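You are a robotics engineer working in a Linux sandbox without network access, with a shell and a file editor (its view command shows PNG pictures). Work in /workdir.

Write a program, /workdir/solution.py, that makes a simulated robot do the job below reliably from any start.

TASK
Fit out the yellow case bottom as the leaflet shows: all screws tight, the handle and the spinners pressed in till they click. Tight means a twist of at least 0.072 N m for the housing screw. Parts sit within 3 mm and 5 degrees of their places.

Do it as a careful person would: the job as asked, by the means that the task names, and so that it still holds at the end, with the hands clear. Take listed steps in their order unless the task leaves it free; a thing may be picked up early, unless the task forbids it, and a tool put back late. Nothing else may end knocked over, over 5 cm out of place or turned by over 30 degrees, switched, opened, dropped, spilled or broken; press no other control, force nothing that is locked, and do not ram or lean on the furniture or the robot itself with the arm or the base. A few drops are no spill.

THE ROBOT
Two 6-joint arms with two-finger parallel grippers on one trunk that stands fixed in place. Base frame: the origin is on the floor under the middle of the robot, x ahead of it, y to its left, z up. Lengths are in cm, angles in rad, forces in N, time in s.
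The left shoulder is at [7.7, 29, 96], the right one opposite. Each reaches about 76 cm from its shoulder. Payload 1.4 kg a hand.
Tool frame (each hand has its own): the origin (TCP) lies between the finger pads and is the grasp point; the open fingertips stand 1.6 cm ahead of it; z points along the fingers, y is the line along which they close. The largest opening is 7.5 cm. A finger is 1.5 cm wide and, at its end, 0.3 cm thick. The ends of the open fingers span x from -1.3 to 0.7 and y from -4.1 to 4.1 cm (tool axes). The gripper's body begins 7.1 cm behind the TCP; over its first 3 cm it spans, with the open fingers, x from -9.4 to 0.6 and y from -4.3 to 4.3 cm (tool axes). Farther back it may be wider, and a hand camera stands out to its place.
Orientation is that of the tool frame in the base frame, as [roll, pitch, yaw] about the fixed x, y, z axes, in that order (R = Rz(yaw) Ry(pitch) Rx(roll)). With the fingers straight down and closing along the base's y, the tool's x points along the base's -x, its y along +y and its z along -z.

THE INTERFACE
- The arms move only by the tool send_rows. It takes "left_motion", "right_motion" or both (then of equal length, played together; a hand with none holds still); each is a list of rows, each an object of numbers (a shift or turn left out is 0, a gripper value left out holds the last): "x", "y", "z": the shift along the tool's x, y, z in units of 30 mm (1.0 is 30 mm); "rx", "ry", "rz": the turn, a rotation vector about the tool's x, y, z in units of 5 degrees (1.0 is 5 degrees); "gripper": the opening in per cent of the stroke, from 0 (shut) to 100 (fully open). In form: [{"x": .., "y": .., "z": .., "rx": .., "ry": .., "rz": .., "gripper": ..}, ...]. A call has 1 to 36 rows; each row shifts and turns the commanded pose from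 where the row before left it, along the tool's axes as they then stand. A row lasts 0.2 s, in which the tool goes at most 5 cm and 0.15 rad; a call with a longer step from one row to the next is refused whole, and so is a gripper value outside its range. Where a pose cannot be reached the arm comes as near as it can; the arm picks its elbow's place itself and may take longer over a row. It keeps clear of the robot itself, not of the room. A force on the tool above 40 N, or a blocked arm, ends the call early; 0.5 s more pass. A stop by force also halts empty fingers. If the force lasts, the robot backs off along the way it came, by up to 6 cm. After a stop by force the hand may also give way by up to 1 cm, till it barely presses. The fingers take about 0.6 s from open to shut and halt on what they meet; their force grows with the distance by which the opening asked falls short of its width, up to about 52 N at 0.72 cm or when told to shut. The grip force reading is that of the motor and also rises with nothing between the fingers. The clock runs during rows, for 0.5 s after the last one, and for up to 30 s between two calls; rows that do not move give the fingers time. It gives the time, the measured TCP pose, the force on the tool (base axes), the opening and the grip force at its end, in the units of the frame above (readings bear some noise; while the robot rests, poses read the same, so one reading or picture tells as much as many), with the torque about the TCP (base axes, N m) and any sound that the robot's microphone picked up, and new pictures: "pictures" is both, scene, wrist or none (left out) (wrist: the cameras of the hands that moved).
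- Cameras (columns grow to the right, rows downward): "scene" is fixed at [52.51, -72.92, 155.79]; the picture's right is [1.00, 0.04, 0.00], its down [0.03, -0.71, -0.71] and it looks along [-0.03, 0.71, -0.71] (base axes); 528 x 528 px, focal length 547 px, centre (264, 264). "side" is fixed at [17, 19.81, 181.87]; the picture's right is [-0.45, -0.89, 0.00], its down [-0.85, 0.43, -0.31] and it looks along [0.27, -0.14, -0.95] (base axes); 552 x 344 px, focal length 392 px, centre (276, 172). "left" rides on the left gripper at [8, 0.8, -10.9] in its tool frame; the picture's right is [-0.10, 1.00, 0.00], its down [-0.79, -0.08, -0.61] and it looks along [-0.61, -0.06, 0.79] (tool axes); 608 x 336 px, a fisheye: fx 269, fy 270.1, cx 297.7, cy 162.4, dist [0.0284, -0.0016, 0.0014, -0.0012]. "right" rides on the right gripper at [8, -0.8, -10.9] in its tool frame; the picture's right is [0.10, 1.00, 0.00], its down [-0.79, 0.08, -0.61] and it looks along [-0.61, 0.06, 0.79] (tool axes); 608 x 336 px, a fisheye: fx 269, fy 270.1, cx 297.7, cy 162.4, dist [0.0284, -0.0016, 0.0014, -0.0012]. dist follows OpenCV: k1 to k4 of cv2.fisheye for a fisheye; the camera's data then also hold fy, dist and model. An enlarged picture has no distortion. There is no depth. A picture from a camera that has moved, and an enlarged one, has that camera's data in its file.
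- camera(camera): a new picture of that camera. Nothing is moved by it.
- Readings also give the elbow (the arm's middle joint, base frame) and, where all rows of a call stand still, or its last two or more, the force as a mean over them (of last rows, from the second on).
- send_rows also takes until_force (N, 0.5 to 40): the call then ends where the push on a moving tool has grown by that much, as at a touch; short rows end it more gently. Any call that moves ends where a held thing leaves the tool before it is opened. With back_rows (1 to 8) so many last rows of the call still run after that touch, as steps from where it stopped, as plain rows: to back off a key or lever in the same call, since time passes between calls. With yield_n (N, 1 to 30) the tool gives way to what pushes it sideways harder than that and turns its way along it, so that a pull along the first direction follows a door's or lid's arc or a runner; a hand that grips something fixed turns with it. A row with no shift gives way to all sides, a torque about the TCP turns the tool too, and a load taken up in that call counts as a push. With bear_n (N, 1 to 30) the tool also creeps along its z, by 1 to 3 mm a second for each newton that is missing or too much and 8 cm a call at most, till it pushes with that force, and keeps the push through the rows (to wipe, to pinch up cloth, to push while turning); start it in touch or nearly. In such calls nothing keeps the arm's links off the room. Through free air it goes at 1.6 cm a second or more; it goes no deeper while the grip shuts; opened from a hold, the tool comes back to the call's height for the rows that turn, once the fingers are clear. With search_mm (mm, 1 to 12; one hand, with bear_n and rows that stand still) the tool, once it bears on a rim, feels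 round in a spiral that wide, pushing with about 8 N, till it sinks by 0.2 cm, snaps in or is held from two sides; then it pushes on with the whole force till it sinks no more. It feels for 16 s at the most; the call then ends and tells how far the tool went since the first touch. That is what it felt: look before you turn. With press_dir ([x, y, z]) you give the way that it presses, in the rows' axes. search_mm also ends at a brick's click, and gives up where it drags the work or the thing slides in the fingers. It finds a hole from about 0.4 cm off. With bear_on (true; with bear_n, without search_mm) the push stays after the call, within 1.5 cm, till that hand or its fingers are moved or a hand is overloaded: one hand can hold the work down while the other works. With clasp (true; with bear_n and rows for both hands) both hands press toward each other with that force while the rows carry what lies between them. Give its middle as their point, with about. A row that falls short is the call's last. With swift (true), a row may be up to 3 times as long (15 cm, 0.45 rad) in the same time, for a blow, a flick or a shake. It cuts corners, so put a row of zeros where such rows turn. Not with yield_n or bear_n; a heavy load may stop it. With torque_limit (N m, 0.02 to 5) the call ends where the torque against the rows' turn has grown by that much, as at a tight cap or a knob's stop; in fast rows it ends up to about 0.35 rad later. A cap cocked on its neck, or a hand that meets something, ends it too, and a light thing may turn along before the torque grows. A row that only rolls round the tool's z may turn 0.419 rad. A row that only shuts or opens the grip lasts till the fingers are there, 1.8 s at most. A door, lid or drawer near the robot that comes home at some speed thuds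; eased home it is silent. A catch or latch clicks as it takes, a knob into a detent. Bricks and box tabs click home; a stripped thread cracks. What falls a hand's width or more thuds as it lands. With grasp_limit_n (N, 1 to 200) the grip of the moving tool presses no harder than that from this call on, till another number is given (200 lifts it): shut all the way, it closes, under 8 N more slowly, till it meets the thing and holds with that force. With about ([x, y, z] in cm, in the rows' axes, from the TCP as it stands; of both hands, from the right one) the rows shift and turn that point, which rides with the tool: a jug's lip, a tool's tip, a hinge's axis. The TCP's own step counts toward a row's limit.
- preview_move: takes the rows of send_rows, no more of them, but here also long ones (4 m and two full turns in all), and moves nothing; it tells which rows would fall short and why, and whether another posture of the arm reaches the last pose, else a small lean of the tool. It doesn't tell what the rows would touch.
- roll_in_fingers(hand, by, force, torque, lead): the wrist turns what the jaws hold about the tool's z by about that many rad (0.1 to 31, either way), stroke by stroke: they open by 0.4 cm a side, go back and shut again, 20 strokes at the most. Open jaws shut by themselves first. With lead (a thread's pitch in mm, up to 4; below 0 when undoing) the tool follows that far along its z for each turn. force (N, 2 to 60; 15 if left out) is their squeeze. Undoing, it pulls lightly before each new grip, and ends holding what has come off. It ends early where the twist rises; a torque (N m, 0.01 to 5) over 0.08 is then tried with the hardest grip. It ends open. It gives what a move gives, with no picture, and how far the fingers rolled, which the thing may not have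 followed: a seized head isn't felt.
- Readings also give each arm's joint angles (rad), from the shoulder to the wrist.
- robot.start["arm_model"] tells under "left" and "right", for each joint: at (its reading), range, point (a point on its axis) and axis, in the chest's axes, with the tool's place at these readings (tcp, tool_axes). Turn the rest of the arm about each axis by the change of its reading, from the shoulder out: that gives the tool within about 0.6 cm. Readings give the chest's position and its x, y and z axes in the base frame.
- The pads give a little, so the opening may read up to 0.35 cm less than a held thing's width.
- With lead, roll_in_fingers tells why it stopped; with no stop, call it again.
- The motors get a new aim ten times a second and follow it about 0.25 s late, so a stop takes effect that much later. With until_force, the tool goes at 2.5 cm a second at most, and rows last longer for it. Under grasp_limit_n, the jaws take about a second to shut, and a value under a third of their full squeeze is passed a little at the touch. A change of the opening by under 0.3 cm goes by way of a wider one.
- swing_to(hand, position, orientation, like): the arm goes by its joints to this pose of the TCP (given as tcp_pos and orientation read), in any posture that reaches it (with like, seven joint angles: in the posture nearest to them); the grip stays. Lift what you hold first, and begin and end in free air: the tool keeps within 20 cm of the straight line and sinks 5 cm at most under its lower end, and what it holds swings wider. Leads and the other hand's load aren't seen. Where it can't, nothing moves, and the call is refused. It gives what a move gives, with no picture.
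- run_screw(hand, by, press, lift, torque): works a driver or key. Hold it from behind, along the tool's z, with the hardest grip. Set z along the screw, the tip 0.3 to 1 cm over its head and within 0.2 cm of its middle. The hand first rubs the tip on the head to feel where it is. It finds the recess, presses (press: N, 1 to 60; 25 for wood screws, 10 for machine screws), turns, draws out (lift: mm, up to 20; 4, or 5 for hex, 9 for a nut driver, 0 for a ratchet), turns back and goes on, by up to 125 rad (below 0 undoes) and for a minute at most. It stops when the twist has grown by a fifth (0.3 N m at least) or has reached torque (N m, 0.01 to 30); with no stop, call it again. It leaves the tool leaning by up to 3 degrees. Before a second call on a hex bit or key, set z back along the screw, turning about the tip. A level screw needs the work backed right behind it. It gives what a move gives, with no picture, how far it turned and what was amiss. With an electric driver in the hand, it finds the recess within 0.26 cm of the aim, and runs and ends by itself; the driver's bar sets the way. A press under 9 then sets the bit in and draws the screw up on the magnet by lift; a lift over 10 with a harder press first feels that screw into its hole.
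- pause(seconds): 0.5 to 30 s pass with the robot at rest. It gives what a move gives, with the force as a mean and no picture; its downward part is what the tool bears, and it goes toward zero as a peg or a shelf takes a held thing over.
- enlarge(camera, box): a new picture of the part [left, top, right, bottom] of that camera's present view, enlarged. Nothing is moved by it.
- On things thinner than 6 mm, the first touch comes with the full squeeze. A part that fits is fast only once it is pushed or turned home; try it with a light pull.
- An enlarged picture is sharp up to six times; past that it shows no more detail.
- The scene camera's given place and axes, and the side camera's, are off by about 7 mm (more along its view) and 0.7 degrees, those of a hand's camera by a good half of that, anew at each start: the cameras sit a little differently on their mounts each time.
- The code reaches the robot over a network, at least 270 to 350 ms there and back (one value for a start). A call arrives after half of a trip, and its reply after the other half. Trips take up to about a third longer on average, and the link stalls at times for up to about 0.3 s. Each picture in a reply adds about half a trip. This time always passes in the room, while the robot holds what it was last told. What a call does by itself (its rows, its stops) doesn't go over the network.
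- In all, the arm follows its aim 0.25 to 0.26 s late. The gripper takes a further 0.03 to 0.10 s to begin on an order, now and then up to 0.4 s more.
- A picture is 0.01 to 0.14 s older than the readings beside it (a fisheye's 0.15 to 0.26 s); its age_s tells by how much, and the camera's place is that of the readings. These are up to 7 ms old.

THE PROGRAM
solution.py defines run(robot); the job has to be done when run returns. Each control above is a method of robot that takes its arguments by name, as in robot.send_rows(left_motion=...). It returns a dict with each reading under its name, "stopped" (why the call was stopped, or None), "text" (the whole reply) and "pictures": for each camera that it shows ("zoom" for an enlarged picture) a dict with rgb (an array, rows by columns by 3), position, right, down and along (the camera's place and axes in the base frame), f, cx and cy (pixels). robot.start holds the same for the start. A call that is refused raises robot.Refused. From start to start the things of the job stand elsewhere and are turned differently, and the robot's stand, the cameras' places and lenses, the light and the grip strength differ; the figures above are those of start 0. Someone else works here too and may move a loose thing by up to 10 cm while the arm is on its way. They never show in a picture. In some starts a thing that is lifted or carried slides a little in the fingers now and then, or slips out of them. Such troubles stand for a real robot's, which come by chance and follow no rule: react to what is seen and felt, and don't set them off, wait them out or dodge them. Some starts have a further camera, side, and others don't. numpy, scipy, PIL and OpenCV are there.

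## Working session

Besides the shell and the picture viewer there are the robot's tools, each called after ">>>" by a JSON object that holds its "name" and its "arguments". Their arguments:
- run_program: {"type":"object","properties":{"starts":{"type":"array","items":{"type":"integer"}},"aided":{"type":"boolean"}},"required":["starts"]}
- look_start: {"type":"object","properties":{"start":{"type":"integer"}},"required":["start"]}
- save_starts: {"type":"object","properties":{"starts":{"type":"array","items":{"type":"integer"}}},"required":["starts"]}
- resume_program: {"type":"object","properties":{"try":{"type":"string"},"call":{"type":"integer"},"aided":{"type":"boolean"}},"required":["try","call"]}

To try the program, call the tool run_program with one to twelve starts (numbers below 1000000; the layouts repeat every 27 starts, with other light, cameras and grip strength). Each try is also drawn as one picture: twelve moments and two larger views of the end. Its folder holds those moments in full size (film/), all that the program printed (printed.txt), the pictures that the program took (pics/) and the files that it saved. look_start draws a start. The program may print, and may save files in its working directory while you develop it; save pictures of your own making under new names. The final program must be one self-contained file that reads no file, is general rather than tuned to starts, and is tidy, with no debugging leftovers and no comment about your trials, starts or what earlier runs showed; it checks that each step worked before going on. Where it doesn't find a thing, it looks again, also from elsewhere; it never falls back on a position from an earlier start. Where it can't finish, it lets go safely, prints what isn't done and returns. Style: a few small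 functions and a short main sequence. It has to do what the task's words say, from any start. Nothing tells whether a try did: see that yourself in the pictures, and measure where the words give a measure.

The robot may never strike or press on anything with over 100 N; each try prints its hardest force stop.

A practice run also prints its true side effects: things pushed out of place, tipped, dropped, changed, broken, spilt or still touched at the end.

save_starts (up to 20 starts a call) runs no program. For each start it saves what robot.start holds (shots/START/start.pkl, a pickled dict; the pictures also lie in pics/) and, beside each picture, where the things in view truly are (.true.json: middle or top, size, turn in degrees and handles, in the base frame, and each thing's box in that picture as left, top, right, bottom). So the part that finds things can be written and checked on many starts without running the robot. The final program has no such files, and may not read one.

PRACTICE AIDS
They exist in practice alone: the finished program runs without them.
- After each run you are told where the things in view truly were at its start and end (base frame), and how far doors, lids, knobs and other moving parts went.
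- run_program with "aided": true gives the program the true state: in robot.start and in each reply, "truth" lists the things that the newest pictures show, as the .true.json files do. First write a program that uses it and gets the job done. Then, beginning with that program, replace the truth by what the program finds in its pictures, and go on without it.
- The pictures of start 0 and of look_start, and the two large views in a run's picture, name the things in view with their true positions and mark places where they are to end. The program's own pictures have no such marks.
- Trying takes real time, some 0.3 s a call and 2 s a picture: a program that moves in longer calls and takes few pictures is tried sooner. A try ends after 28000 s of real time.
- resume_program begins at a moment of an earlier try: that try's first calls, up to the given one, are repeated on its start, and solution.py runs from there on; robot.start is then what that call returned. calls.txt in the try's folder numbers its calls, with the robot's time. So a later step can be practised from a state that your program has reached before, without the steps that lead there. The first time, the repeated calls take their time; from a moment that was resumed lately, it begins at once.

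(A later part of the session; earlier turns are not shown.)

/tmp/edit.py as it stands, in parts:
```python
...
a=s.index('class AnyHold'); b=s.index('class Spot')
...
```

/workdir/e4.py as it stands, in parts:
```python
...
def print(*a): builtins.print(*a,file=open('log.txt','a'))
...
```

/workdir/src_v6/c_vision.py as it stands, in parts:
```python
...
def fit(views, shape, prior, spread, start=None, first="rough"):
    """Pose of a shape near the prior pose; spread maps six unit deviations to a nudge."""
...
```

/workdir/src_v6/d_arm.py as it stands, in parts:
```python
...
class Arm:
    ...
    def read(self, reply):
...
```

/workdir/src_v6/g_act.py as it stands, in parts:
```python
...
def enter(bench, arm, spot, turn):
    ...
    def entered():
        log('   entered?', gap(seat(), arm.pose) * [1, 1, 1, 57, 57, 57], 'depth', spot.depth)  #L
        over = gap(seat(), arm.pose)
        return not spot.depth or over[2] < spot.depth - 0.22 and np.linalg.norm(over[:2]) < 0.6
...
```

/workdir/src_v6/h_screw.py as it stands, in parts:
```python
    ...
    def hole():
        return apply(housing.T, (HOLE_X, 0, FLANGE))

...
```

View /workdir/pics/m.png

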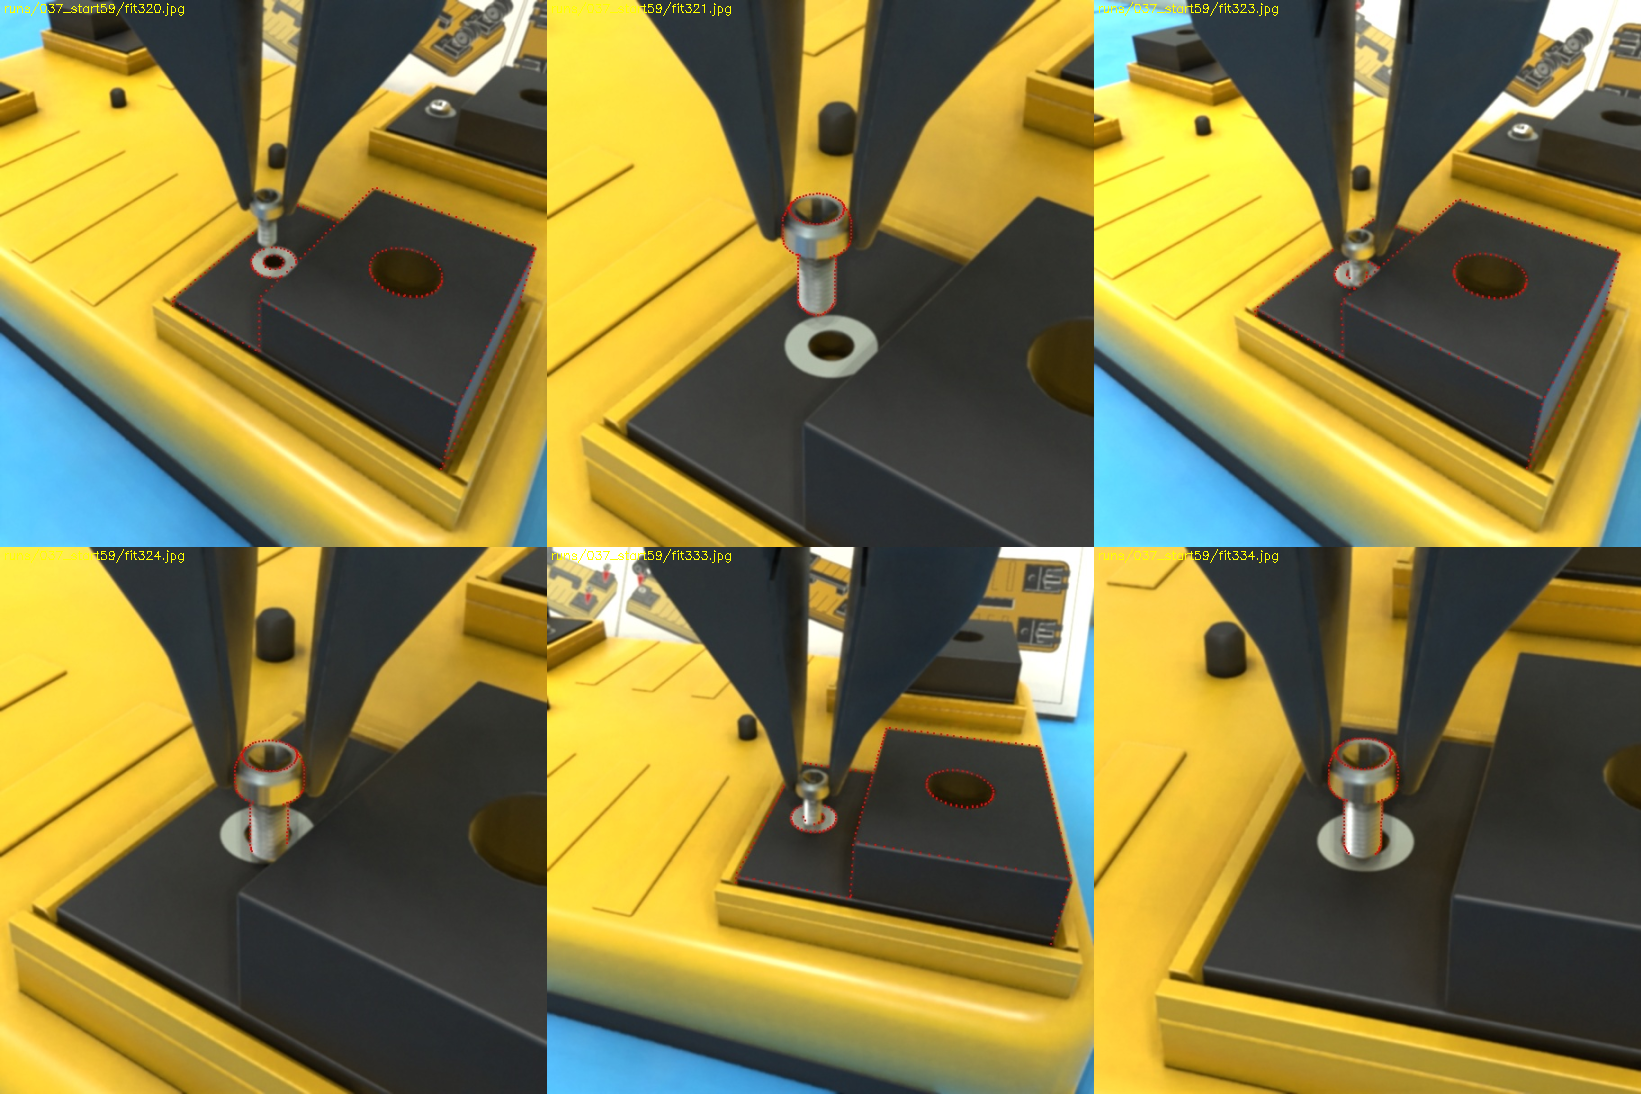

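```bash
cd /workdir && for s in 54 57 59 60 62 63 65 66 69 70; do echo "=== $s"; awk '/^INSTALL screw/{on=1} /^INSTALL handle/{on=0} on' runs/037_start$s/log.txt | grep -E "^plan screw|entered\?|SEATED|^way on|^TROUBLE" | uniq | sed 's/np.float64//g; s/   entered? //; s/ depth 0.47//; s/housing goal//; s/Hold //; s/incline.*//; s/way on (array/WAY /;s/TROUBLE the screw doesn.t go home//;s/clicks 0//;s/  SEATED screw over seat/=>/' | awk '/^\[/{split($0,a,/[][ ]+/); printf "(%s %s %s) ",a[2],a[3],a[4]; next} /^plan/{sub(/plan screw \[[^]]*\] -> /,""); sub(/tool z \[[^]]*\]/,""); printf "\n%s\n   ",$0; next} /^WAY/{printf "\n   WAY%s ",($0~/True/)?"":"(other)"; next} {printf "%s ",substr($0,1,60)}'; echo; done
```

```text
=== 54

[61.36 12.27 80.08]  left tilt 42  [ 0.65 -0.15 -0.74] 
   (0.31 -0.16 0.4) (0.29 -0.11 0.39) (0.31 0.06 0.33) (0.27 0.14 0.33) (-0.12 -0.15 0.3) (-0.11 -0.14 0.27) (0.03 -0.01 0.24) => -0.14 seen -0.11  
[49.22 12.93 80.06]  right tilt 36  [ 0.36  0.46 -0.81] 
   (-0.09 0.06 -0.05) => -0.37 seen -0.29  
[60.6  -6.14 79.99]  right tilt 33  [ 0.46  0.28 -0.84] 
   (0.11 -0.09 0.15) => -0.35 seen -0.30  TROUBLE a screw doesn't get tight 
[50.86 -7.05 79.98]  right tilt 21  [ 0.34  0.11 -0.93] 
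   (0.03 -0.05 0.29) (0.02 -0.1 0.28) (0.12 0.14 0.31) (0.08 0.14 0.33) (-0.01 -0.12 0.16) => -0.12 seen -0.14  
=== 57

[59.74 11.83 79.8 ]  left tilt 36  [ 0.58 -0.1  -0.81] 
   TROUBLE the screw isn't where it was 
[59.74 11.83 79.8 ]  left tilt 36  [ 0.58  0.1  -0.81] 
   (-0.02 0.01 0.04) => -0.34 seen -0.35  
[47.36 10.69 79.75]  right tilt 30  [ 0.38  0.33 -0.86] 
   (-0.03 -0.08 0.08) => -0.10 seen -0.08  
[61.74 -5.65 79.69]  right tilt 36  [ 0.53  0.25 -0.81] 
   (-0.03 0.05 0.07) => -0.45 seen -0.36  
[50.81 -7.53 79.81]  right tilt 21  [ 0.34  0.12 -0.93] 
   (-0.04 -0.02 0.23) => 0.28 seen 0.37   
   WAY (-0.09 -0.01 0.23) => 0.13 seen 0.18  TROUBLE the screw isn't where it was 
[50.77 -7.23 79.84]  right tilt 33  [ 0.43  0.33 -0.84] 
   (-0.03 -0.1 0.26) (-0.05 -0.18 0.18) => 0.28 seen 0.24   
   WAY (-0.18 -0.04 0.07) => -0.31 seen -0.21  TROUBLE the right arm fell short 
=== 59

[61.34 10.47 79.7 ]  left tilt 33  [ 0.48 -0.26 -0.84] 
   TROUBLE stopped in row 2 (left hand): the held thing left th 
[61.34 10.47 79.7 ]  left tilt 33  [ 0.48 -0.26 -0.84] 
   (-0.12 0.08 -0.07) => -0.09 seen -0.01  
[48.89 11.   79.74]  left tilt 24  [ 0.37 -0.17 -0.91] 
   (-0.16 -0.05 0.) => -0.27 seen -0.30  
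[61.04 -6.56 79.68]  right tilt 33  [ 0.51  0.19 -0.84] 
   (0.04 0.01 0.15) => -0.34 seen -0.17  
[49.13 -7.32 79.86]  right tilt 21  [ 0.3   0.2  -0.93] 
   (-0.22 0. 0.2) => 0.27 seen 0.34   
   WAY (-0.1 0.02 0.28) (-0.1 0.06 0.25) => 0.31 seen 0.37   
   WAY (-0.03 -0.22 0.21) => 0.28 seen 0.33   
   WAY (-0.05 0.09 0.27) (-0.08 -0.01 0.28) (0.07 0. 0.13) => -0.07 seen -0.05  TROUBLE the right arm fell short 
=== 60

[61.79 10.29 79.97]  left tilt 39  [ 0.6  -0.2  -0.78] 
   (0.04 0.09 0.1) => -0.20 seen -0.15  
[49.41 11.23 79.82]  right tilt 33  [ 0.38  0.39 -0.84] 
   (-0. 0.06 0.15) => -0.16 seen -0.11  
[60.67 -8.16 79.66]  right tilt 33  [ 0.51  0.18 -0.84] 
   (-0.08 0.02 0.23) => 0.30 seen 0.37   
   WAY (-0.02 0.06 0.17) => 0.24 seen 0.28   
   WAY (-0.04 0.01 0.22) => 0.30 seen 0.33   
   WAY(other) (-0.07 0.09 0.58) (-0.06 0.1 0.62) (-0.16 -0.06 0.61) (-0.16 -0.05 0.66) (-0.09 -0.03 0.61) (-0.08 -0.05 0.64) (-0.16 0.04 0.61) (-0.13 0.01 0.63) (-0.13 0.09 0.62) (-0.11 0.11 0.66) (-0.18 -0.01 0.59) (-0.18 -0.02 0.63) TROUBLE the screw doesn't go in 
   WAY(other) (0.04 -0.04 0.7) (0.07 0.01 0.76) (0.08 -0.04 0.69) (0.06 -0.05 0.73) (-0.3 0.16 -0.03) 
[60.95 -8.06 79.81]  right tilt 39  [ 0.61  0.16 -0.77] 
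   (-0.02 0.01 0.34) (-0.07 -0.07 0.35) (-0.1 -0.08 0.) => -0.34 seen -0.28  
[49.3  -8.68 79.62]  right tilt 18  [ 0.29  0.13 -0.95] 
   (-0.08 -0.04 0.23) => 0.29 seen 0.31   
   WAY (-0.15 0.06 0.21) => 0.24 seen 0.35   
   WAY (-0.17 -0.02 0.09) => -0.49 seen -0.36  TROUBLE the right arm fell short 
=== 62

[64.07  8.34 79.77]  left tilt 42  [ 0.63 -0.22 -0.75] 
   (-0.09 -0.04 -0.05) => -0.36 seen -0.33  
[51.75  9.35 79.78]  right tilt 36  [ 0.42  0.41 -0.81] 
   (-0. 0.11 0.28) (-0.05 0.08 0.26) (-0.02 0.03 0.3) (-0.04 -0.01 0.26) (-0.09 0.02 0.19) => 0.34 seen 0.39   
   WAY (-0.02 0.12 0.32) (-0.17 0.14 0.29) (-0.07 0.05 0.09) => -0.31 seen -0.31  
[63.54 -9.48 79.71]  right tilt 36  [ 0.57  0.15 -0.81] 
   (-0.05 -0.09 0.13) TROUBLE the case isn't where it was 
   WAY (-0.07 0.03 0.2) => 0.27 seen 0.31   
   WAY (-0.04 -0.06 0.18) => -0.11 seen 0.09  TROUBLE the case isn't where it was 
[ 53.3  -10.84  79.91]  right tilt 21  [ 0.35  0.09 -0.93] 
   (-0.1 0.02 0.21) => 0.27 seen 0.34   
   WAY (-0.06 -0.03 0.23) => 0.32 seen 0.36   
   WAY (-0.01 -0. 0.22) => 0.26 seen 0.33   
   WAY (-0.1 0.02 0.24) => 0.31 seen 0.36   
   WAY(other) (-0.14 0.03 0.37) 
[ 53.48 -10.78  79.76]  right tilt 27  [ 0.35  0.29 -0.89] 
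   (-0.09 -0.01 0.29) (-0.08 0.02 0.31) (-0.04 -0.1 0.28) (-0.05 -0.1 0.3) (-0.05 -0.18 0.16) => -0.11 seen -0.09  
=== 63

[61.78  0.94 79.79]  right tilt 42  [ 0.62  0.26 -0.75] 
   (-0.04 -0.14 -0.1) => -0.09 seen -0.05  TROUBLE the screw isn't where it was 
[49.95  1.74 80.14]  right tilt 24  [ 0.31  0.27 -0.91] 
   (-0.01 0.03 0.37) (-0.06 -0.02 0.12) => -0.11 seen -0.12  
[ 60.49 -17.66  79.89]  right tilt 27  [ 0.45  0.08 -0.89] 
   (-0.07 -0.06 0.04) => -0.12 seen -0.10  
[ 48.36 -16.8   79.93]  right tilt 15  [ 0.26  0.03 -0.96] 
   (-0.23 -0.02 0.33) (-0.29 -0.05 0.35) (-0.03 0.02 0.34) (-0.04 0.05 0.36) (0.01 -0.14 0.1) => -0.38 seen -0.36  
=== 65

[61.28 11.17 79.98]  left tilt 36  [ 0.58 -0.1  -0.81] 
   (0.01 -0.11 0.06) => -0.10 seen -0.14  
[48.87 10.94 79.91]  right tilt 33  [ 0.36  0.41 -0.84] 
   (-0.15 0.33 0.37) (-0.17 0.29 0.39) (-0.08 -0.03 0.12) => -0.08 seen -0.05  
[61.33 -7.57 79.78]  right tilt 33  [ 0.53  0.14 -0.84] 
   (-0.03 0.04 0.08) => -0.09 seen -0.08  
[49.56 -7.39 79.86]  right tilt 21  [ 0.31  0.18 -0.93] 
   (-0.07 0.01 0.12) => -0.21 seen -0.17  
=== 66

[63.3   9.88 79.88]  left tilt 39  [ 0.6  -0.18 -0.78] 
   (-0.02 -0.05 -0.05) => -0.36 seen -0.31  
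[51.4  11.14 79.91]  right tilt 36  [ 0.43  0.4  -0.81] 
   (0.04 0.02 0.2) => -0.14 seen -0.08  
[62.09 -8.15 79.74]  right tilt 36  [ 0.55  0.2  -0.81] 
   (-0.06 -0.05 -0.03) => -0.34 seen -0.29  
[50.59 -7.46 79.93]  right tilt 21  [ 0.33  0.14 -0.93] 
   (0.1 0.04 0.16) => -0.45 seen -0.39  
=== 69

[61.2   7.5  79.93]  left tilt 33  [ 0.49 -0.23 -0.84] 
   (0.01 0.05 0.09) => -0.17 seen -0.12  
[49.37  8.03 79.89]  left tilt 27  [ 0.39 -0.23 -0.89] 
   (-0.03 -0.07 0.11) => -0.32 seen -0.32  
[ 60.8  -11.    79.89]  right tilt 30  [ 0.49  0.12 -0.86] 
   (-0.01 0.06 0.25) => 0.30 seen 0.31   
   WAY (-0.11 -0.05 0.21) => 0.24 seen 0.24   
   WAY (-0.01 0.04 0.25) => -0.20 seen -0.28  TROUBLE the screw isn't where it was 
[ 61.06 -10.4   80.02]  right tilt 33  [ 0.5   0.22 -0.84] 
   TROUBLE stopped in row 5 (right hand): the held thing left t 
[ 48.86 -10.62  79.95]  right tilt 18  [ 0.28  0.13 -0.95] 
   (-0.08 -0. 0.2) => 0.27 seen 0.31   
   WAY (-0.12 -0.03 0.27) (-0.16 0.03 0.26) (-0.15 0.11 0.28) (-0.18 0.04 0.26) (-0.19 -0. 0.26) (-0.23 -0. 0.26) (-0.09 0.11 0.23) => 0.26 seen 0.33   
   WAY (-0.19 -0.06 0.23) => 0.28 seen 0.31   
   WAY (0.04 0.03 0.21) => 0.27 seen 0.32   
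   WAY(other) (-0.15 0.02 0.62) (-0.13 -0.01 0.65) (-0.1 0.02 0.63) (-0.09 0.04 0.67) (-0.2 0.01 0.62) (-0.19 -0.01 0.69) (-0.2 -0.09 0.61) (-0.2 -0.06 0.66) (-0.14 0.01 0.62) (-0.2 0.03 0.66) (-0.12 0.01 0.61) (-0.14 0. 0.66) TROUBLE the screw doesn't go in 
   WAY(other) (-0.1 -0.1 0.62) (-0.08 -0.16 0.66) (-0.07 -0.09 0.64) (-0.13 -0.14 0.68) (0. 0. 0.64) (-0.04 0.03 0.68) (-0.15 -0.03 0.62) (-0.15 -0.01 0.69) (-0.17 0.01 0.66) (-0.28 -0. 0.68) (-0.05 0.01 0.65) (-0.06 -0.01 0.69) TROUBLE the screw doesn't go in 
   WAY(other) (-0.11 -0.03 0.61) (-0.12 -0.05 0.65) (-0.06 0.06 0.58) (-0.08 0.06 0.61) (-0.08 -0.09 0.62) (-0.09 -0.14 0.66) (-0.06 -0.05 0.62) (-0.05 -0.09 0.64) (-0.11 -0.07 0.63) (-0.14 -0.05 0.66) (0.03 -0.11 0.64) (-0. -0.13 0.68) TROUBLE the screw doesn't go in 
   WAY(other) (-0.11 0. 0.65) (-0.23 -0.03 0.68) (0.02 0.01 0.69) (0.02 -0.01 0.73) (0.05 -0.09 0.68) (0.04 -0.08 0.72) (-0.04 -0.02 0.68) (0.02 -0.09 0.73) (0.08 0.07 0.64) (0.1 -0.01 0.72) (0.02 -0.1 0.69) (-0.02 -0.1 0.76) TROUBLE the screw doesn't go in 
   WAY(other) (-0.09 0. 0.65) (-0.07 0.01 0.7) (-0.03 -0.07 0.66) (-0.02 -0.09 0.71) (-0.06 -0.12 0.4) 
[ 48.86 -10.38  79.95]  right tilt 21  [ 0.24  0.27 -0.93] 
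   (-0.05 0.05 0.15) => 0.04 seen 0.07  TROUBLE the right arm fell short 
=== 70

[62.98  9.09 80.  ]  left tilt 36  [ 0.52 -0.29 -0.81] 
   (-0.14 0.07 0.29) (-0.16 0.12 0.3) (-0. -0.03 0.23) => 0.31 seen 0.34   
   WAY (0.05 -0.04 0.25) (-0.04 -0.03 -0.2) => -0.44 seen -0.35  
[50.96 10.14 80.04]  left tilt 30  [ 0.47 -0.19 -0.87] 
   (-0.07 0.11 0.16) => -0.14 seen -0.14  
[61.24 -9.21 79.93]  right tilt 33  [ 0.48  0.25 -0.84] 
   (-0.12 -0.05 0.26) (-0.2 0.01 0.24) => 0.31 seen 0.38   
   WAY (-0.08 0.05 0.17) => 0.19 seen 0.33   
   WAY (-0.15 -0.03 0.27) (-0.25 0.02 0.2) => 0.29 seen 0.29   
   WAY (-0.17 -0.05 -0.06) => -0.32 seen -0.25  
[49.21 -9.16 79.8 ]  right tilt 18  [ 0.28  0.14 -0.95] 
   (-0.11 -0.07 0.23) => 0.30 seen 0.35   
   WAY (-0.15 0.1 0.12) => -0.49 seen -0.37  TROUBLE the right arm fell short 
```

```bash
cd /workdir && cat > t60.py <<'EOF'
import re,pickle,numpy as np,glob,sys
np.set_printoptions(precision=2,suppress=True,linewidth=200)
rows=[]
for s in (54,57,59,60,62,63,65,66,69,70):
    R=f'runs/037_start{s}/'; L=open(R+'log.txt').read().split('\n'); last={}
    for i,l in enumerate(L):
        m=re.match(r'\s+fit(\d+) (\w+)',l)
        if m: last[m[2]]=m[1]
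        if l.startswith('plan screw'): side='left' if ' left ' in l else 'right'
        if 'SEATED screw' in l:
            H,S=(pickle.load(open(R+f'fit{last[k]}.pkl','rb')) for k in('HOUSING','SCREW'))
            Th,Ts=H['res'][0],S['res'][0]; hole=Th@[-2.4,0,0,1]; tip=Ts@[0,0,-1.14,1]; head=Ts@[0,0,0.2,1]
            sight=(hole[:3]-S['cam'][:3,3]); el=np.degrees(np.arcsin(-sight[2]/np.linalg.norm(sight))); a=sight[:2]/np.linalg.norm(sight[:2]); b=np.array([-a[1],a[0]])
            d=(tip-hole)[:3]; lean=Ts[:3,2]
            rows.append((s,side=='left',d[:2]@a,d[:2]@b,d[2],el,np.degrees(lean[:2]@a),np.degrees(lean[:2]@b),int(last['SCREW'])))
r=np.array(rows)
for name,sel in(('miss',r[:,4]>0.2),('floor',(r[:,4]<=0.2)&(r[:,4]>-0.2)),('deep',r[:,4]<=-0.2)):
    print(name,'start left along across z elev leanalong leanacross'); print(r[sel]); print('mean',r[sel].mean(0),'sd',r[sel].std(0))
EOF
python3 t60.py
```

```text
miss start left along across z elev leanalong leanacross
[[ 57.     0.    -0.14   0.09   0.37  39.76   0.57   0.02 321.  ]
 [ 57.     0.     0.19   0.05   0.25  12.26   3.46  -2.51 379.  ]
 [ 59.     0.    -0.23  -0.02   0.34  38.94  -0.09  -0.59 324.  ]
 [ 59.     0.    -0.13   0.05   0.37  39.16  -0.29  -0.31 334.  ]
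 [ 59.     0.    -0.28  -0.12   0.33  39.19   0.19  -0.87 344.  ]
 [ 60.     0.     0.04   0.06   0.37  25.21  -0.5    0.4  207.  ]
 [ 60.     0.     0.13  -0.05   0.28  27.65   1.34   2.86 217.  ]
 [ 60.     0.    -0.04  -0.04   0.33  25.08  -0.17   0.75 228.  ]
 [ 60.     0.    -0.11  -0.06   0.31  39.17  -0.15  -0.13 340.  ]
 [ 60.     0.    -0.1    0.12   0.35  39.09   0.19   0.22 350.  ]
 [ 62.     0.     0.08   0.02   0.39  24.5   -3.76   0.55 182.  ]
 [ 62.     0.    -0.34   0.02   0.32  28.46   3.84   1.39 265.  ]
 [ 62.     0.    -0.13  -0.07   0.34  38.78  -0.34  -0.84 347.  ]
 [ 62.     0.    -0.13  -0.04   0.36  39.65   0.38  -0.63 357.  ]
 [ 62.     0.    -0.06   0.03   0.33  38.78  -0.31  -0.05 367.  ]
 [ 62.     0.    -0.12   0.03   0.36  39.07  -0.18  -0.28 377.  ]
 [ 69.     0.     0.     0.03   0.31  32.3    2.59   2.95 216.  ]
 [ 69.     0.    -0.08  -0.12   0.24  31.8    3.05   1.16 226.  ]
 [ 69.     0.    -0.09  -0.02   0.31  40.87  -0.04  -0.11 371.  ]
 [ 69.     0.    -0.14   0.06   0.33  40.84  -0.04   0.01 390.  ]
 [ 69.     0.     0.08   0.34   0.31  39.98  -1.25  -0.25 400.  ]
 [ 69.     0.    -0.03  -0.01   0.33  40.17  -0.71  -0.32 410.  ]
 [ 70.     1.     0.03  -0.04   0.34  27.52   1.53   1.41 102.  ]
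 [ 70.     0.    -0.25  -0.07   0.38  28.92   0.79  -0.09 245.  ]
 [ 70.     0.    -0.06   0.05   0.33  27.58  -0.48  -1.21 255.  ]
 [ 70.     0.    -0.14  -0.05   0.29  27.9    0.23  -0.34 265.  ]
 [ 70.     0.    -0.08  -0.07   0.35  41.71  -0.3   -0.37 352.  ]]
mean [ 63.96   0.04  -0.08   0.01   0.33  33.87   0.35   0.1  302.63] sd [ 4.74  0.19  0.12  0.09  0.04  7.3   1.51  1.11 77.45]
floor start left along across z elev leanalong leanacross
[[ 54.     1.     0.14   0.09  -0.11  19.77   0.33   0.39  85.  ]
 [ 54.     0.     0.    -0.07  -0.14  36.43  -0.34   0.62 310.  ]
 [ 57.     0.     0.04   0.04  -0.08  30.72  -1.13   0.73 188.  ]
 [ 57.     0.     0.01  -0.02   0.18  38.9   -0.24  -0.77 331.  ]
 [ 59.     1.    -0.     0.01  -0.01  29.08  -0.31   3.29 120.  ]
 [ 59.     0.     0.18   0.02  -0.17  26.01   3.31   2.28 256.  ]
 [ 59.     0.     0.     0.05  -0.05  38.61  -0.1   -0.16 357.  ]
 [ 60.     1.     0.33   0.03  -0.15  19.98   0.58  -1.11  71.  ]
 [ 60.     0.     0.19   0.03  -0.1   22.84  -3.69  -0.76 145.  ]
 [ 62.     0.    -0.25  -0.09   0.09  26.84   2.79   1.54 275.  ]
 [ 62.     0.     0.    -0.04  -0.09  33.08   0.32  -0.25 402.  ]
 [ 63.     0.     0.21   0.05  -0.05  18.57   0.36  -1.62  82.  ]
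 [ 63.     0.    -0.    -0.    -0.12  34.82  -0.77  -1.18 183.  ]
 [ 63.     0.     0.12   0.03  -0.1   34.1   -2.13   0.55 242.  ]
 [ 65.     1.     0.02  -0.05  -0.14  27.07   1.97  -3.4   71.  ]
 [ 65.     0.     0.17  -0.03  -0.05  28.59   1.05  -0.04 136.  ]
 [ 65.     0.     0.06   0.07  -0.08  28.44  -0.01  -0.15 198.  ]
 [ 65.     0.     0.07  -0.03  -0.17  37.45  -0.1   -0.74 266.  ]
 [ 66.     0.     0.09   0.01  -0.07  21.43  -3.06   0.08 171.  ]
 [ 69.     1.     0.23   0.01  -0.12  32.34   1.73  -2.66  80.  ]
 [ 69.     0.     0.17   0.11   0.07  31.66   0.04  -3.03 493.  ]
 [ 70.     1.     0.08   0.03  -0.14  30.68   1.33  -0.11 180.  ]]
mean [ 62.09   0.27   0.09   0.01  -0.07  29.43   0.09  -0.3  211.  ] sd [  4.42   0.45   0.12   0.05   0.08   6.04   1.63   1.55 113.38]
deep start left along across z elev leanalong leanacross
[[ 54.     0.     0.17  -0.02  -0.29  23.44   0.95  -1.95 147.  ]
 [ 54.     0.     0.26   0.05  -0.3   22.95  -0.7   -0.94 206.  ]
 [ 57.     1.     0.32   0.02  -0.34  16.17   2.62  -0.91 120.  ]
 [ 57.     0.     0.21   0.12  -0.35  24.84   4.06  -3.31 250.  ]
 [ 57.     0.    -0.12   0.02  -0.21  12.25   6.45  -0.53 389.  ]
 [ 59.     1.     0.46  -0.03  -0.3   18.43  -2.11  -1.48 191.  ]
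 [ 60.     0.     0.13   0.12  -0.28  15.8   -0.72  -0.71 269.  ]
 [ 60.     0.     0.33   0.02  -0.36  37.65  -2.4    0.69 360.  ]
 [ 62.     1.     0.21  -0.04  -0.33  17.6    2.42  -1.05 107.  ]
 [ 62.     0.     0.14  -0.03  -0.3   25.81   0.99  -2.31 195.  ]
 [ 63.     0.     0.15  -0.04  -0.36  42.61   3.09  -1.2  319.  ]
 [ 66.     1.     0.23  -0.01  -0.31  20.66   1.83  -1.51  75.  ]
 [ 66.     0.     0.23   0.11  -0.29  22.61   2.23  -2.41 233.  ]
 [ 66.     0.     0.31   0.04  -0.39  35.63   1.13  -3.68 304.  ]
 [ 69.     1.     0.14   0.09  -0.32  33.1    1.93  -2.48 148.  ]
 [ 69.     0.     0.14   0.09  -0.28   8.45  -2.97  -0.24 236.  ]
 [ 70.     1.     0.27  -0.11  -0.35  26.91   0.81   2.63 112.  ]
 [ 70.     0.    -0.     0.02  -0.25  27.17   1.16   2.26 275.  ]
 [ 70.     0.     0.31  -0.11  -0.37  40.29   1.28   3.88 362.  ]]
mean [ 62.68   0.32   0.2    0.02  -0.32  24.86   1.16  -0.8  226.21] sd [ 5.38  0.46  0.12  0.07  0.04  9.23  2.22  1.93 91.43]
```

```bash
cd /workdir && cat > t61.py <<'EOF'
import re,pickle,numpy as np,glob,sys
np.set_printoptions(precision=2,suppress=True,linewidth=200)
cfg={'bush':('HOUSING','BUSH',[1.45,0,2.2,1]),'spinner':('BUSH','SPINNER',[0,0,.4,1])}
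for name,(base,sh,loc) in cfg.items():
  rows=[]
  for s in (54,57,59,60,62,63,65,66,69,70):
    R=f'runs/037_start{s}/'; L=open(R+'log.txt').read().split('\n'); last={}
    for i,l in enumerate(L):
        m=re.match(r'\s+fit(\d+) (\w+)',l)
        if m: last[m[2]]=m[1]
        if l.startswith('plan '): side='left' if ' left ' in l else 'right'
        if 'SEATED '+name in l and 'clicks 0' in l:
            H,S=(pickle.load(open(R+f'fit{last[k]}.pkl','rb')) for k in(base,sh))
            Th,Ts=H['res'][0],S['res'][0]; hole=Th@loc; tip=Ts@[0,0,0,1]
            sight=(hole[:3]-S['cam'][:3,3]); el=np.degrees(np.arcsin(-sight[2]/np.linalg.norm(sight))); a=sight[:2]/np.linalg.norm(sight[:2]); b=np.array([-a[1],a[0]])
            d=(tip-hole)[:3]; lean=Ts[:3,2]
            rows.append((s,side=='left',d[:2]@a,d[:2]@b,d[2],el,np.degrees(lean[:2]@a),np.degrees(lean[:2]@b),int(last[sh])))
  r=np.array(rows); print(name); print(r); print('mean',r.mean(0),'sd',r.std(0))
EOF
python3 t61.py
for s in 57 60 63 65 66 69; do echo "=== $s"; awk '/^INSTALL bush/{on=1} on' runs/037_start$s/log.txt | grep -E "^plan |entered\?|SEATED|STAGED|^way on|^TROUBLE" | uniq | sed 's/np.float64//g; s/   entered? //; s/ depth .*//; s/Hold //; s/incline.*//; s/way on (array/WAY /;s/TROUBLE the screw doesn.t go home//;s/  SEATED [a-z]* over seat/=>/' | awk '/^\[/{split($0,a,/[][ ]+/); printf "(%s %s %s) ",a[2],a[3],a[4]; next} /^plan/{sub(/\[[^]]*\] -> /,""); sub(/tool z \[[^]]*\]/,""); printf "\n%s  ",$0; next} /^WAY/{printf "\n   WAY%s ",($0~/True/)?"":"(other)"; next} {printf "%s ",substr($0,1,60)}'; echo; done
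```

```text
bush
[[ 57.     1.    -0.07   0.     0.58  17.82   0.06   0.16 458.  ]
 [ 57.     1.    -0.1    0.08   0.44  26.     0.46   0.44 475.  ]
 [ 57.     0.    -0.04   0.12   0.16  21.53   0.03   0.44 497.  ]
 [ 57.     0.    -0.09   0.01   0.13  22.68   0.71   0.19 520.  ]
 [ 57.     0.    -0.07  -0.05   0.21  37.33  -0.01  -0.07 541.  ]
 [ 60.     1.    -0.12   0.02   0.1   16.56  -0.55  -0.11 461.  ]
 [ 60.     0.    -0.11   0.     0.36  17.08  -0.03  -0.18 481.  ]
 [ 60.     0.    -0.03  -0.03   0.21  23.1   -0.23   0.1  525.  ]
 [ 60.     0.    -0.01  -0.03   0.18  31.39  -0.51   0.   545.  ]
 [ 63.     0.    -0.     0.01   0.2   16.25   0.24   0.11 391.  ]
 [ 63.     0.    -0.     0.03   0.49  15.37  -0.15   0.09 411.  ]
 [ 63.     0.    -0.11  -0.     0.14  27.49  -0.14   0.32 431.  ]
 [ 63.     0.    -0.07   0.05   0.37  20.92  -0.02   0.49 453.  ]
 [ 65.     1.     0.02   0.     0.18  17.88  -0.16   0.22 342.  ]
 [ 65.     0.     0.04  -0.     0.35  17.73   0.01  -0.04 362.  ]
 [ 65.     0.    -0.04  -0.04   0.11  27.85   0.39  -0.01 382.  ]
 [ 65.     0.    -0.06  -0.04   0.08  38.67  -0.04   0.11 402.  ]
 [ 66.     1.    -0.1    0.02   0.14  15.36  -0.14   0.19 376.  ]
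 [ 66.     0.    -0.1    0.04   0.17  14.43   0.09  -0.11 396.  ]
 [ 66.     0.    -0.03  -0.04   0.19  25.95  -0.44  -0.14 417.  ]
 [ 66.     0.    -0.05  -0.01   0.12  42.91   0.05   0.06 438.  ]
 [ 69.     1.    -0.07   0.03   0.15  28.41   0.36   0.39 577.  ]
 [ 69.     0.    -0.05   0.     0.2   26.73  -0.23  -0.08 597.  ]
 [ 69.     0.    -0.11  -0.04   0.2   28.96   0.38  -0.2  620.  ]
 [ 69.     0.    -0.05  -0.03   0.16  32.8   -0.13   0.37 641.  ]]
mean [ 63.08   0.24  -0.06   0.     0.22  24.45  -0.     0.11 469.56] sd [ 4.06  0.43  0.04  0.04  0.13  7.75  0.3   0.2  81.66]
spinner
[[  69.      0.      0.95   -0.09    1.08   -6.35   -1.26   -0.21 1326.  ]
 [  69.      0.     -0.36    0.07    0.95  -14.14    3.44    0.01 1384.  ]
 [  69.      0.      0.43   -0.05    1.35   -9.91   -1.13   -0.41 1444.  ]]
mean [  69.      0.      0.34   -0.02    1.13  -10.13    0.35   -0.21 1384.67] sd [ 0.    0.    0.54  0.07  0.17  3.18  2.19  0.17 48.18]
=== 57

plan bush [60.18 16.55 81.14] housing goal left tilt 42  [ 0.64 -0.21 -0.74]   (-0.08 0.07 0.78) (-0.23 0.13 0.27) => 0.28 seen 0.28 clicks 0 TROUBLE the bush doesn't go home 
   WAY(other) (0.09 -0.21 0.02) 
plan bush [60.05 16.56 81.2 ] housing goal left tilt 33  [ 0.46 -0.32 -0.83]   (-0.07 0.09 0.46) => 0.12 seen 0.14 clicks 0 
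plan bush [47.79 14.91 81.14] housing goal right tilt 39  [ 0.35  0.52 -0.78]   (-0.16 -0.07 0.31) => -0.16 seen -0.14 clicks 0 
plan bush [63.68 -9.59 81.54] housing goal right tilt 36  [ 0.58  0.15 -0.8 ]   (0.21 -0.04 0.77) (0.21 -0.03 0.78) (0.03 0.11 0.75) (-0.19 0.03 0.38) => -0.18 seen -0.17 clicks 0 
plan bush [ 51.2  -11.18  81.18] housing goal right tilt 24  [ 0.38  0.16 -0.91]   (-0.1 -0.08 0.68) (-0.13 -0.05 0.28) => -0.20 seen -0.09 clicks 0 
plan spinner [ 51.23 -11.36  81.7 ] bush  right tilt 24  [ 0.27  0.31 -0.91]   (0.13 -0.08 1.03)   STAGED spinner over seat 0.40 clicks 0 
plan spinner [60.21 16.62 81.27] bush goal left tilt 42  [ 0.65 -0.16 -0.74]   (-0.04 -0.11 1.39) => -0.03 seen -0.02 clicks 1 
plan spinner [47.87 14.98 81.54] bush  right tilt 39  [ 0.58  0.27 -0.77]   (-0.06 -0.11 0.46)   STAGED spinner over seat 0.46 clicks 0 
plan spinner [47.97 15.3  81.65] bush goal left tilt 21  [ 0.21  0.29 -0.93]   (0.08 -0.09 1.52) => 0.00 seen 0.01 clicks 1 
plan spinner [ 51.11 -11.01  81.37] bush  right tilt 27  [ 0.3   0.35 -0.89]   (-0.03 -0.02 1.15)   STAGED spinner over seat 0.20 clicks 0 
plan spinner [63.62 -9.51 81.4 ] bush goal right tilt 42  [ 0.61  0.27 -0.74]   (0.24 0.15 1.85) (0.26 0.19 1.88) (0.08 0.06 1.41) => -0.04 seen -0.04 clicks 1 
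plan spinner [ 51.3  -11.09  81.61] bush  right tilt 36  [ 0.12  0.58 -0.81]   (0.1 0.15 1.37) (0.1 0.14 1.44) (-0.01 -0.02 1.15)   STAGED spinner over seat 0.33 clicks 0 
plan spinner [ 51.27 -11.2   81.28] bush goal right tilt 27  [ 0.43  0.15 -0.89]   (0.32 0.02 1.65) (0.31 0.09 1.67) (0.02 -0.06 1.39) => -0.03 seen -0.03 clicks 1 
=== 60

plan bush [63.29 13.79 81.29] housing goal left tilt 45  [ 0.48 -0.52 -0.7 ]   (0.07 0.01 0.89) (0.04 0.02 0.9) (0.23 0.05 0.89) (0.16 -0.01 0.89) (0.19 -0.02 0.94) (0.09 -0.04 0.94) (0.16 -0.1 0.9) (0.18 -0.1 0.91) (0.17 -0.09 0.96) (0.21 -0.08 0.97) (0.12 -0.09 0.95) (0.08 -0.11 0.91) TROUBLE the bush doesn't go in 
   WAY (-0.09 -0.06 0.85) (-0.3 0.05 0.34) => -0.20 seen -0.20 clicks 0 
plan bush [50.53 14.63 81.13] housing goal right tilt 42  [ 0.48  0.47 -0.74]   (-0.03 0.11 0.77) (-0.19 -0.1 0.19) => -0.01 seen 0.06 clicks 0 
plan bush [ 61.65 -12.36  81.49] housing goal right tilt 36  [ 0.58 -0.1  -0.81]   (0.26 0.1 0.85) (0.27 0.09 0.88) (0.25 0.11 0.84) (0.28 0.15 0.94) (0.15 0.1 0.84) (0.18 0.09 0.91) (0.22 0.18 0.83) (0.29 0.08 0.86) (0.21 0.11 0.88) (0.24 0.1 0.92) (0.34 0.03 0.88) (0.31 -0.02 0.9) TROUBLE the bush doesn't go in 
   WAY (-0.17 0.05 0.31) => -0.14 seen -0.09 clicks 0 
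plan bush [ 49.15 -12.    81.18] housing goal right tilt 27  [ 0.44  0.12 -0.89]   (-0.08 0.03 0.48) => -0.16 seen -0.12 clicks 0 
plan spinner [ 49.2  -12.16  81.61] bush  right tilt 21  [ 0.32  0.17 -0.93]   (-0.11 0.03 1.12)   STAGED spinner over seat 0.45 clicks 0 
plan spinner [62.91 13.85 81.25] bush goal left tilt 42  [ 0.63 -0.23 -0.74]   (-0.02 -0.04 1.5) => -0.11 seen -0.10 clicks 1 
plan spinner [ 49.25 -11.97  81.5 ] bush  right tilt 24  [ 0.36  0.19 -0.91]   (-0.13 -0.08 1.31) (-0.15 -0.08 1.34) (0.04 -0.02 1.1)   STAGED spinner over seat 0.42 clicks 0 
plan spinner [50.41 14.41 81.24] bush goal left tilt 42  [ 0.53  0.41 -0.74]   (0.09 0.02 1.47) => -0.06 seen -0.05 clicks 1 
plan spinner [ 49.28 -11.88  81.43] bush  right tilt 27  [ 0.24  0.39 -0.89]   (-0.06 -0.09 1.23)   STAGED spinner over seat 0.49 clicks 0 
plan spinner [ 61.76 -12.64  81.3 ] bush goal right tilt 36  [ 0.57  0.15 -0.8 ]   (0.01 -0.01 1.03) => 0.02 seen 0.02 clicks 1 
plan spinner [ 49.46 -12.29  81.14] bush goal right tilt 21  [-0.16  0.32 -0.93]   (0. 0.02 1.4) => -0.06 seen -0.06 clicks 1 
=== 63

plan bush [61.8   4.95 81.47] housing goal right tilt 45  [ 0.59  0.4  -0.7 ]   (-0.1 0.08 0.42) => -0.10 seen -0.10 clicks 0 
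plan bush [49.35  5.8  81.61] housing goal right tilt 36  [ 0.24  0.54 -0.81]   (0.07 0. 0.43) => 0.19 seen 0.19 clicks 0 
plan bush [ 59.82 -21.64  81.38] housing goal right tilt 30  [ 0.48  0.12 -0.87]   (-0.07 -0.01 0.45) => -0.16 seen -0.16 clicks 0 
plan bush [ 47.38 -20.95  81.21] housing goal right tilt 27  [ 0.38  0.27 -0.89]   (-0.12 0.02 0.29) => 0.07 seen 0.07 clicks 0 
plan spinner [61.52  4.77 81.22] bush goal right tilt 51  [ 0.71  0.32 -0.63]   (-0.13 0.09 1.14) => 0.01 seen 0.01 clicks 1 
plan spinner [ 47.74 -20.76  81.97] bush  right tilt 27  [ 0.33  0.33 -0.89]   (0.04 0.03 1.)   STAGED spinner over seat 0.37 clicks 0 
plan spinner [49.17  5.43 81.31] bush goal right tilt 33  [ 0.41  0.36 -0.84]   (0.1 -0.18 1.49) => 0.09 seen 0.09 clicks 1 
plan spinner [ 47.63 -20.87  81.87] bush  right tilt 39  [ 0.44  0.45 -0.78]   (0. 0.05 1.22)   STAGED spinner over seat 0.32 clicks 0 
plan spinner [ 59.83 -21.95  81.34] bush goal right tilt 30  [ 0.5   0.   -0.87]   (-0.07 0.01 1.51) => 0.01 seen 0.01 clicks 1 
plan spinner [ 47.63 -21.04  81.38] bush goal right tilt 42  [-0.17  0.65 -0.74]   (0.05 -0.03 1.44) => 0.06 seen 0.07 clicks 1 
=== 65

plan bush [61.68 15.2  81.3 ] housing goal left tilt 45  [ 0.67 -0.23 -0.7 ]   (-0.11 0.04 0.17) => -0.14 seen -0.12 clicks 0 
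plan bush [49.13 15.22 81.11] housing goal right tilt 42  [ 0.42  0.51 -0.75]   (-0.06 -0.05 0.54) => 0.05 seen 0.05 clicks 0 
plan bush [ 61.55 -11.26  81.45] housing goal right tilt 33  [ 0.55  0.04 -0.83]   (-0.01 -0.02 0.72) (-0.15 -0.11 0.11) => -0.25 seen -0.19 clicks 0 
plan bush [ 48.9  -11.27  81.29] housing goal right tilt 21  [ 0.35  0.12 -0.93]   (-0.06 -0.04 0.46) => -0.27 seen -0.22 clicks 0 
plan spinner [ 49.08 -11.38  81.72] bush  right tilt 24  [ 0.33 -0.24 -0.91]   (-0.04 0.05 1.17)   STAGED spinner over seat 0.46 clicks 0 
plan spinner [61.63 15.18 81.41] bush goal left tilt 39  [ 0.58 -0.26 -0.77]   (-0.04 -0.09 1.31) => 0.01 seen 0.02 clicks 1 
plan spinner [49.14 15.19 81.3 ] bush goal right tilt 45  [ 0.51  0.5  -0.7 ]   (0.06 0.03 1.03) => -0.06 seen -0.05 clicks 1 
plan spinner [ 48.93 -10.96  81.92] bush  right tilt 30  [ 0.31  0.4  -0.87]   (-0.05 -0.03 1.16)   STAGED spinner over seat 0.49 clicks 0 
plan spinner [ 61.69 -11.32  81.32] bush goal right tilt 36  [ 0.56  0.17 -0.81]   (-0.03 0.01 1.24) => -0.07 seen -0.07 clicks 1 
plan spinner [ 49.11 -11.2   81.33] bush goal right tilt 36  [-0.22  0.55 -0.81]   (0.03 0.05 1.48) => -0.02 seen -0.01 clicks 1 
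=== 66

plan bush [64.5  14.78 81.33] housing goal left tilt 45  [ 0.64 -0.31 -0.7 ]   (-0. 0.12 0.38) => -0.21 seen -0.16 clicks 0 
plan bush [52.03 15.53 81.11] housing goal right tilt 45  [ 0.52  0.47 -0.71]   (-0.18 -0.08 0.59) => -0.18 seen -0.13 clicks 0 
plan bush [ 62.82 -11.56  81.43] housing goal right tilt 33  [ 0.52  0.2  -0.83]   (0. 0.04 0.78) (-0.1 0.09 0.38) => -0.16 seen -0.11 clicks 0 
plan bush [ 50.15 -10.95  81.16] housing goal right tilt 15  [ 0.25  0.09 -0.97]   (0.02 -0.03 0.6) => -0.27 seen -0.18 clicks 0 
plan spinner [ 50.2  -11.01  81.63] bush  right tilt 24  [ 0.24  0.33 -0.91]   (-0.06 0.03 1.26)   STAGED spinner over seat 1.22 clicks 0 
plan spinner [64.29 14.69 81.31] bush goal left tilt 42  [ 0.65 -0.18 -0.74]   TROUBLE the spinner isn't where it was 
plan spinner [ 38.57 -14.51  76.03] table  right Anytilt -78  [ 0.15 -0.15 -0.98]   (-0.36 -0.23 0.05) 
plan spinner [52.05 15.22 81.41] bush  left Anytilt -42  [ 0.43  0.52 -0.74]   TROUBLE the spinner isn't between the fingers 
plan spinner [ 40.15 -10.68  76.03] table  right Anytilt -84  [ 0.1   0.   -0.99]   (-0.28 -0.16 0.06) 
plan spinner [51.59 15.45 81.39] bush  left Anytilt -48  [-0.11 -0.73 -0.67]   (0.04 -0.07 1.18)   STAGED spinner over seat 0.24 clicks 0 
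plan spinner [64.2  14.79 81.27] bush goal left tilt 39  [ 0.61 -0.17 -0.78]   (0.11 -0.03 1.4) => -0.05 seen -0.05 clicks 1 
plan spinner [ 50.4  -10.83  81.65] bush  right tilt 27  [ 0.27  0.36 -0.89]   (0.03 -0.03 1.2)   STAGED spinner over seat 0.45 clicks 0 
plan spinner [52.05 15.38 81.22] bush goal left tilt 42  [ 0.42  0.52 -0.75]   (0.06 -0.11 1.5) => -0.00 seen -0.00 clicks 1 
plan spinner [ 50.23 -10.87  81.63] bush  right tilt 30  [ 0.29  0.4  -0.87]   (-0.08 0.01 1.18)   STAGED spinner over seat 0.35 clicks 0 
plan spinner [ 62.73 -11.84  81.3 ] bush goal right tilt 39  [ 0.62  0.12 -0.77]   (0.01 0.07 1.2) => 0.06 seen 0.06 clicks 1 
plan spinner [ 50.22 -11.06  81.61] bush  right tilt 36  [ 0.36  0.47 -0.8 ]   (-0.01 0.03 1.17)   STAGED spinner over seat 0.44 clicks 0 
plan spinner [ 50.28 -11.12  81.3 ] bush goal right tilt 24  [ 0.37  0.16 -0.91]   (0.05 -0.06 1.44) => 0.01 seen 0.01 clicks 1 
=== 69

plan bush [49.22 -5.42 79.3 ] case  right tilt 21  [ 0.33  0.13 -0.93]   (-0.17 -0.04 -0.1) 
plan bush [61.82 10.74 81.43] housing goal left tilt 33  [ 0.52 -0.15 -0.84]   (0.04 0.04 0.9) (-0.13 -0.07 0.46) => -0.15 seen -0.15 clicks 0 
plan bush [49.63 10.85 81.24] housing goal right tilt 33  [ 0.4   0.36 -0.84]   (-0.05 -0.01 0.23) => -0.17 seen -0.10 clicks 0 
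plan bush [ 61.09 -15.91  81.55] housing goal right tilt 30  [ 0.5  -0.02 -0.86]   (0.43 0.05 0.8) (0.49 0.06 0.86) (-0.06 0.07 0.77) (-0.14 -0.03 0.21) => -0.10 seen -0.10 clicks 0 
plan bush [ 48.49 -15.63  81.37] housing goal right tilt 27  [ 0.42  0.18 -0.89]   (0.04 -0.02 0.59) => -0.17 seen -0.14 clicks 0 
plan spinner [49.39 10.86 81.71] bush  right tilt 36  [ 0.48  0.35 -0.81]   (-0.02 -0.17 0.92)   STAGED spinner over seat 0.43 clicks 0 
plan spinner [62.13 10.77 81.99] bush goal left tilt 39  [ 0.6  -0.22 -0.77]   (-0.01 -0.06 1.27) => 0.05 seen 0.06 clicks 1 
plan spinner [49.59 10.78 81.62] bush  right tilt 36  [ 0.48  0.35 -0.8 ]   (0.01 -0.04 1.18)   STAGED spinner over seat 0.47 clicks 0 
plan spinner [49.5  11.14 81.76] bush goal left tilt 24  [ 0.33  0.24 -0.91]   (-0.03 0.01 1.54) => 0.03 seen 0.03 clicks 1 
plan spinner [ 48.61 -15.75  81.72] bush  right tilt 33  [ 0.18  0.52 -0.84]   TROUBLE stopped in row 7 (right hand): the held thing left t 
plan spinner [ 48.61 -15.75  81.72] bush  right Anytilt -48  [ 0.49 -0.55 -0.67]   (-0.05 -0.07 0.96)   STAGED spinner over seat 0.80 clicks 0 
plan spinner [ 61.09 -15.93  82.08] bush goal right tilt 33  [ 0.51  0.21 -0.83]   TROUBLE the spinner isn't where it was TROUBLE the case isn't where it was TROUBLE the spinner isn't where it was 
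plan spinner [ 44.28 -11.42  81.86] bush  right Anytilt 24  [ 0.18  0.37 -0.91]   TROUBLE stopped in row 1 (right hand): the held thing left t TROUBLE the spinner isn't where it was 
plan spinner [ 52.81 -14.17  81.5 ] bush goal right tilt 30  [ 0.49  0.1  -0.86]   (-0.01 0.01 1.41) => 0.97 seen 1.08 clicks 0 TROUBLE the spinner doesn't go home 
   WAY(other) (-0.52 -0.04 0.06) 
plan spinner [ 52.49 -14.34  81.44] bush goal right tilt 33  [ 0.53  0.09 -0.84]   (-0.04 -0.13 1.32) => 0.72 seen 0.93 clicks 0 TROUBLE the spinner doesn't go home 
   WAY(other) (-0.57 -0.02 -0.) 
plan spinner [ 52.8  -14.35  81.43] bush goal right tilt 24  [ 0.4   0.08 -0.91]   (-0.02 -0.07 1.63) (-0.07 -0.05 1.59) (0.04 -0.04 1.65) (0.06 -0.04 1.59) (0.01 0.03 1.64) (-0.03 0.03 1.61) (0. 0. 1.68) (-0.02 -0.01 1.61) (0.05 0.02 1.59) (0.12 0.04 1.48) => 1.23 seen 1.35 clicks 0 TROUBLE the spinner doesn't go home 
   WAY(other) (-0.64 0.04 -0.16) 
plan spinner [ 52.83 -14.24  81.41] bush goal right tilt 42  [ 0.66  0.11 -0.75]   TROUBLE the right hand doesn't get to its place 
plan spinner [ 52.83 -14.24  81.41] bush goal right tilt 18  [ 0.3   0.05 -0.95]   TROUBLE the right hand doesn't get to its place 
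plan spinner [ 40.96 -11.12  81.78] bush  right Anytilt -48  [-0.35  0.65 -0.67]   TROUBLE stopped in row 3 (right hand): the force on the tool 
```

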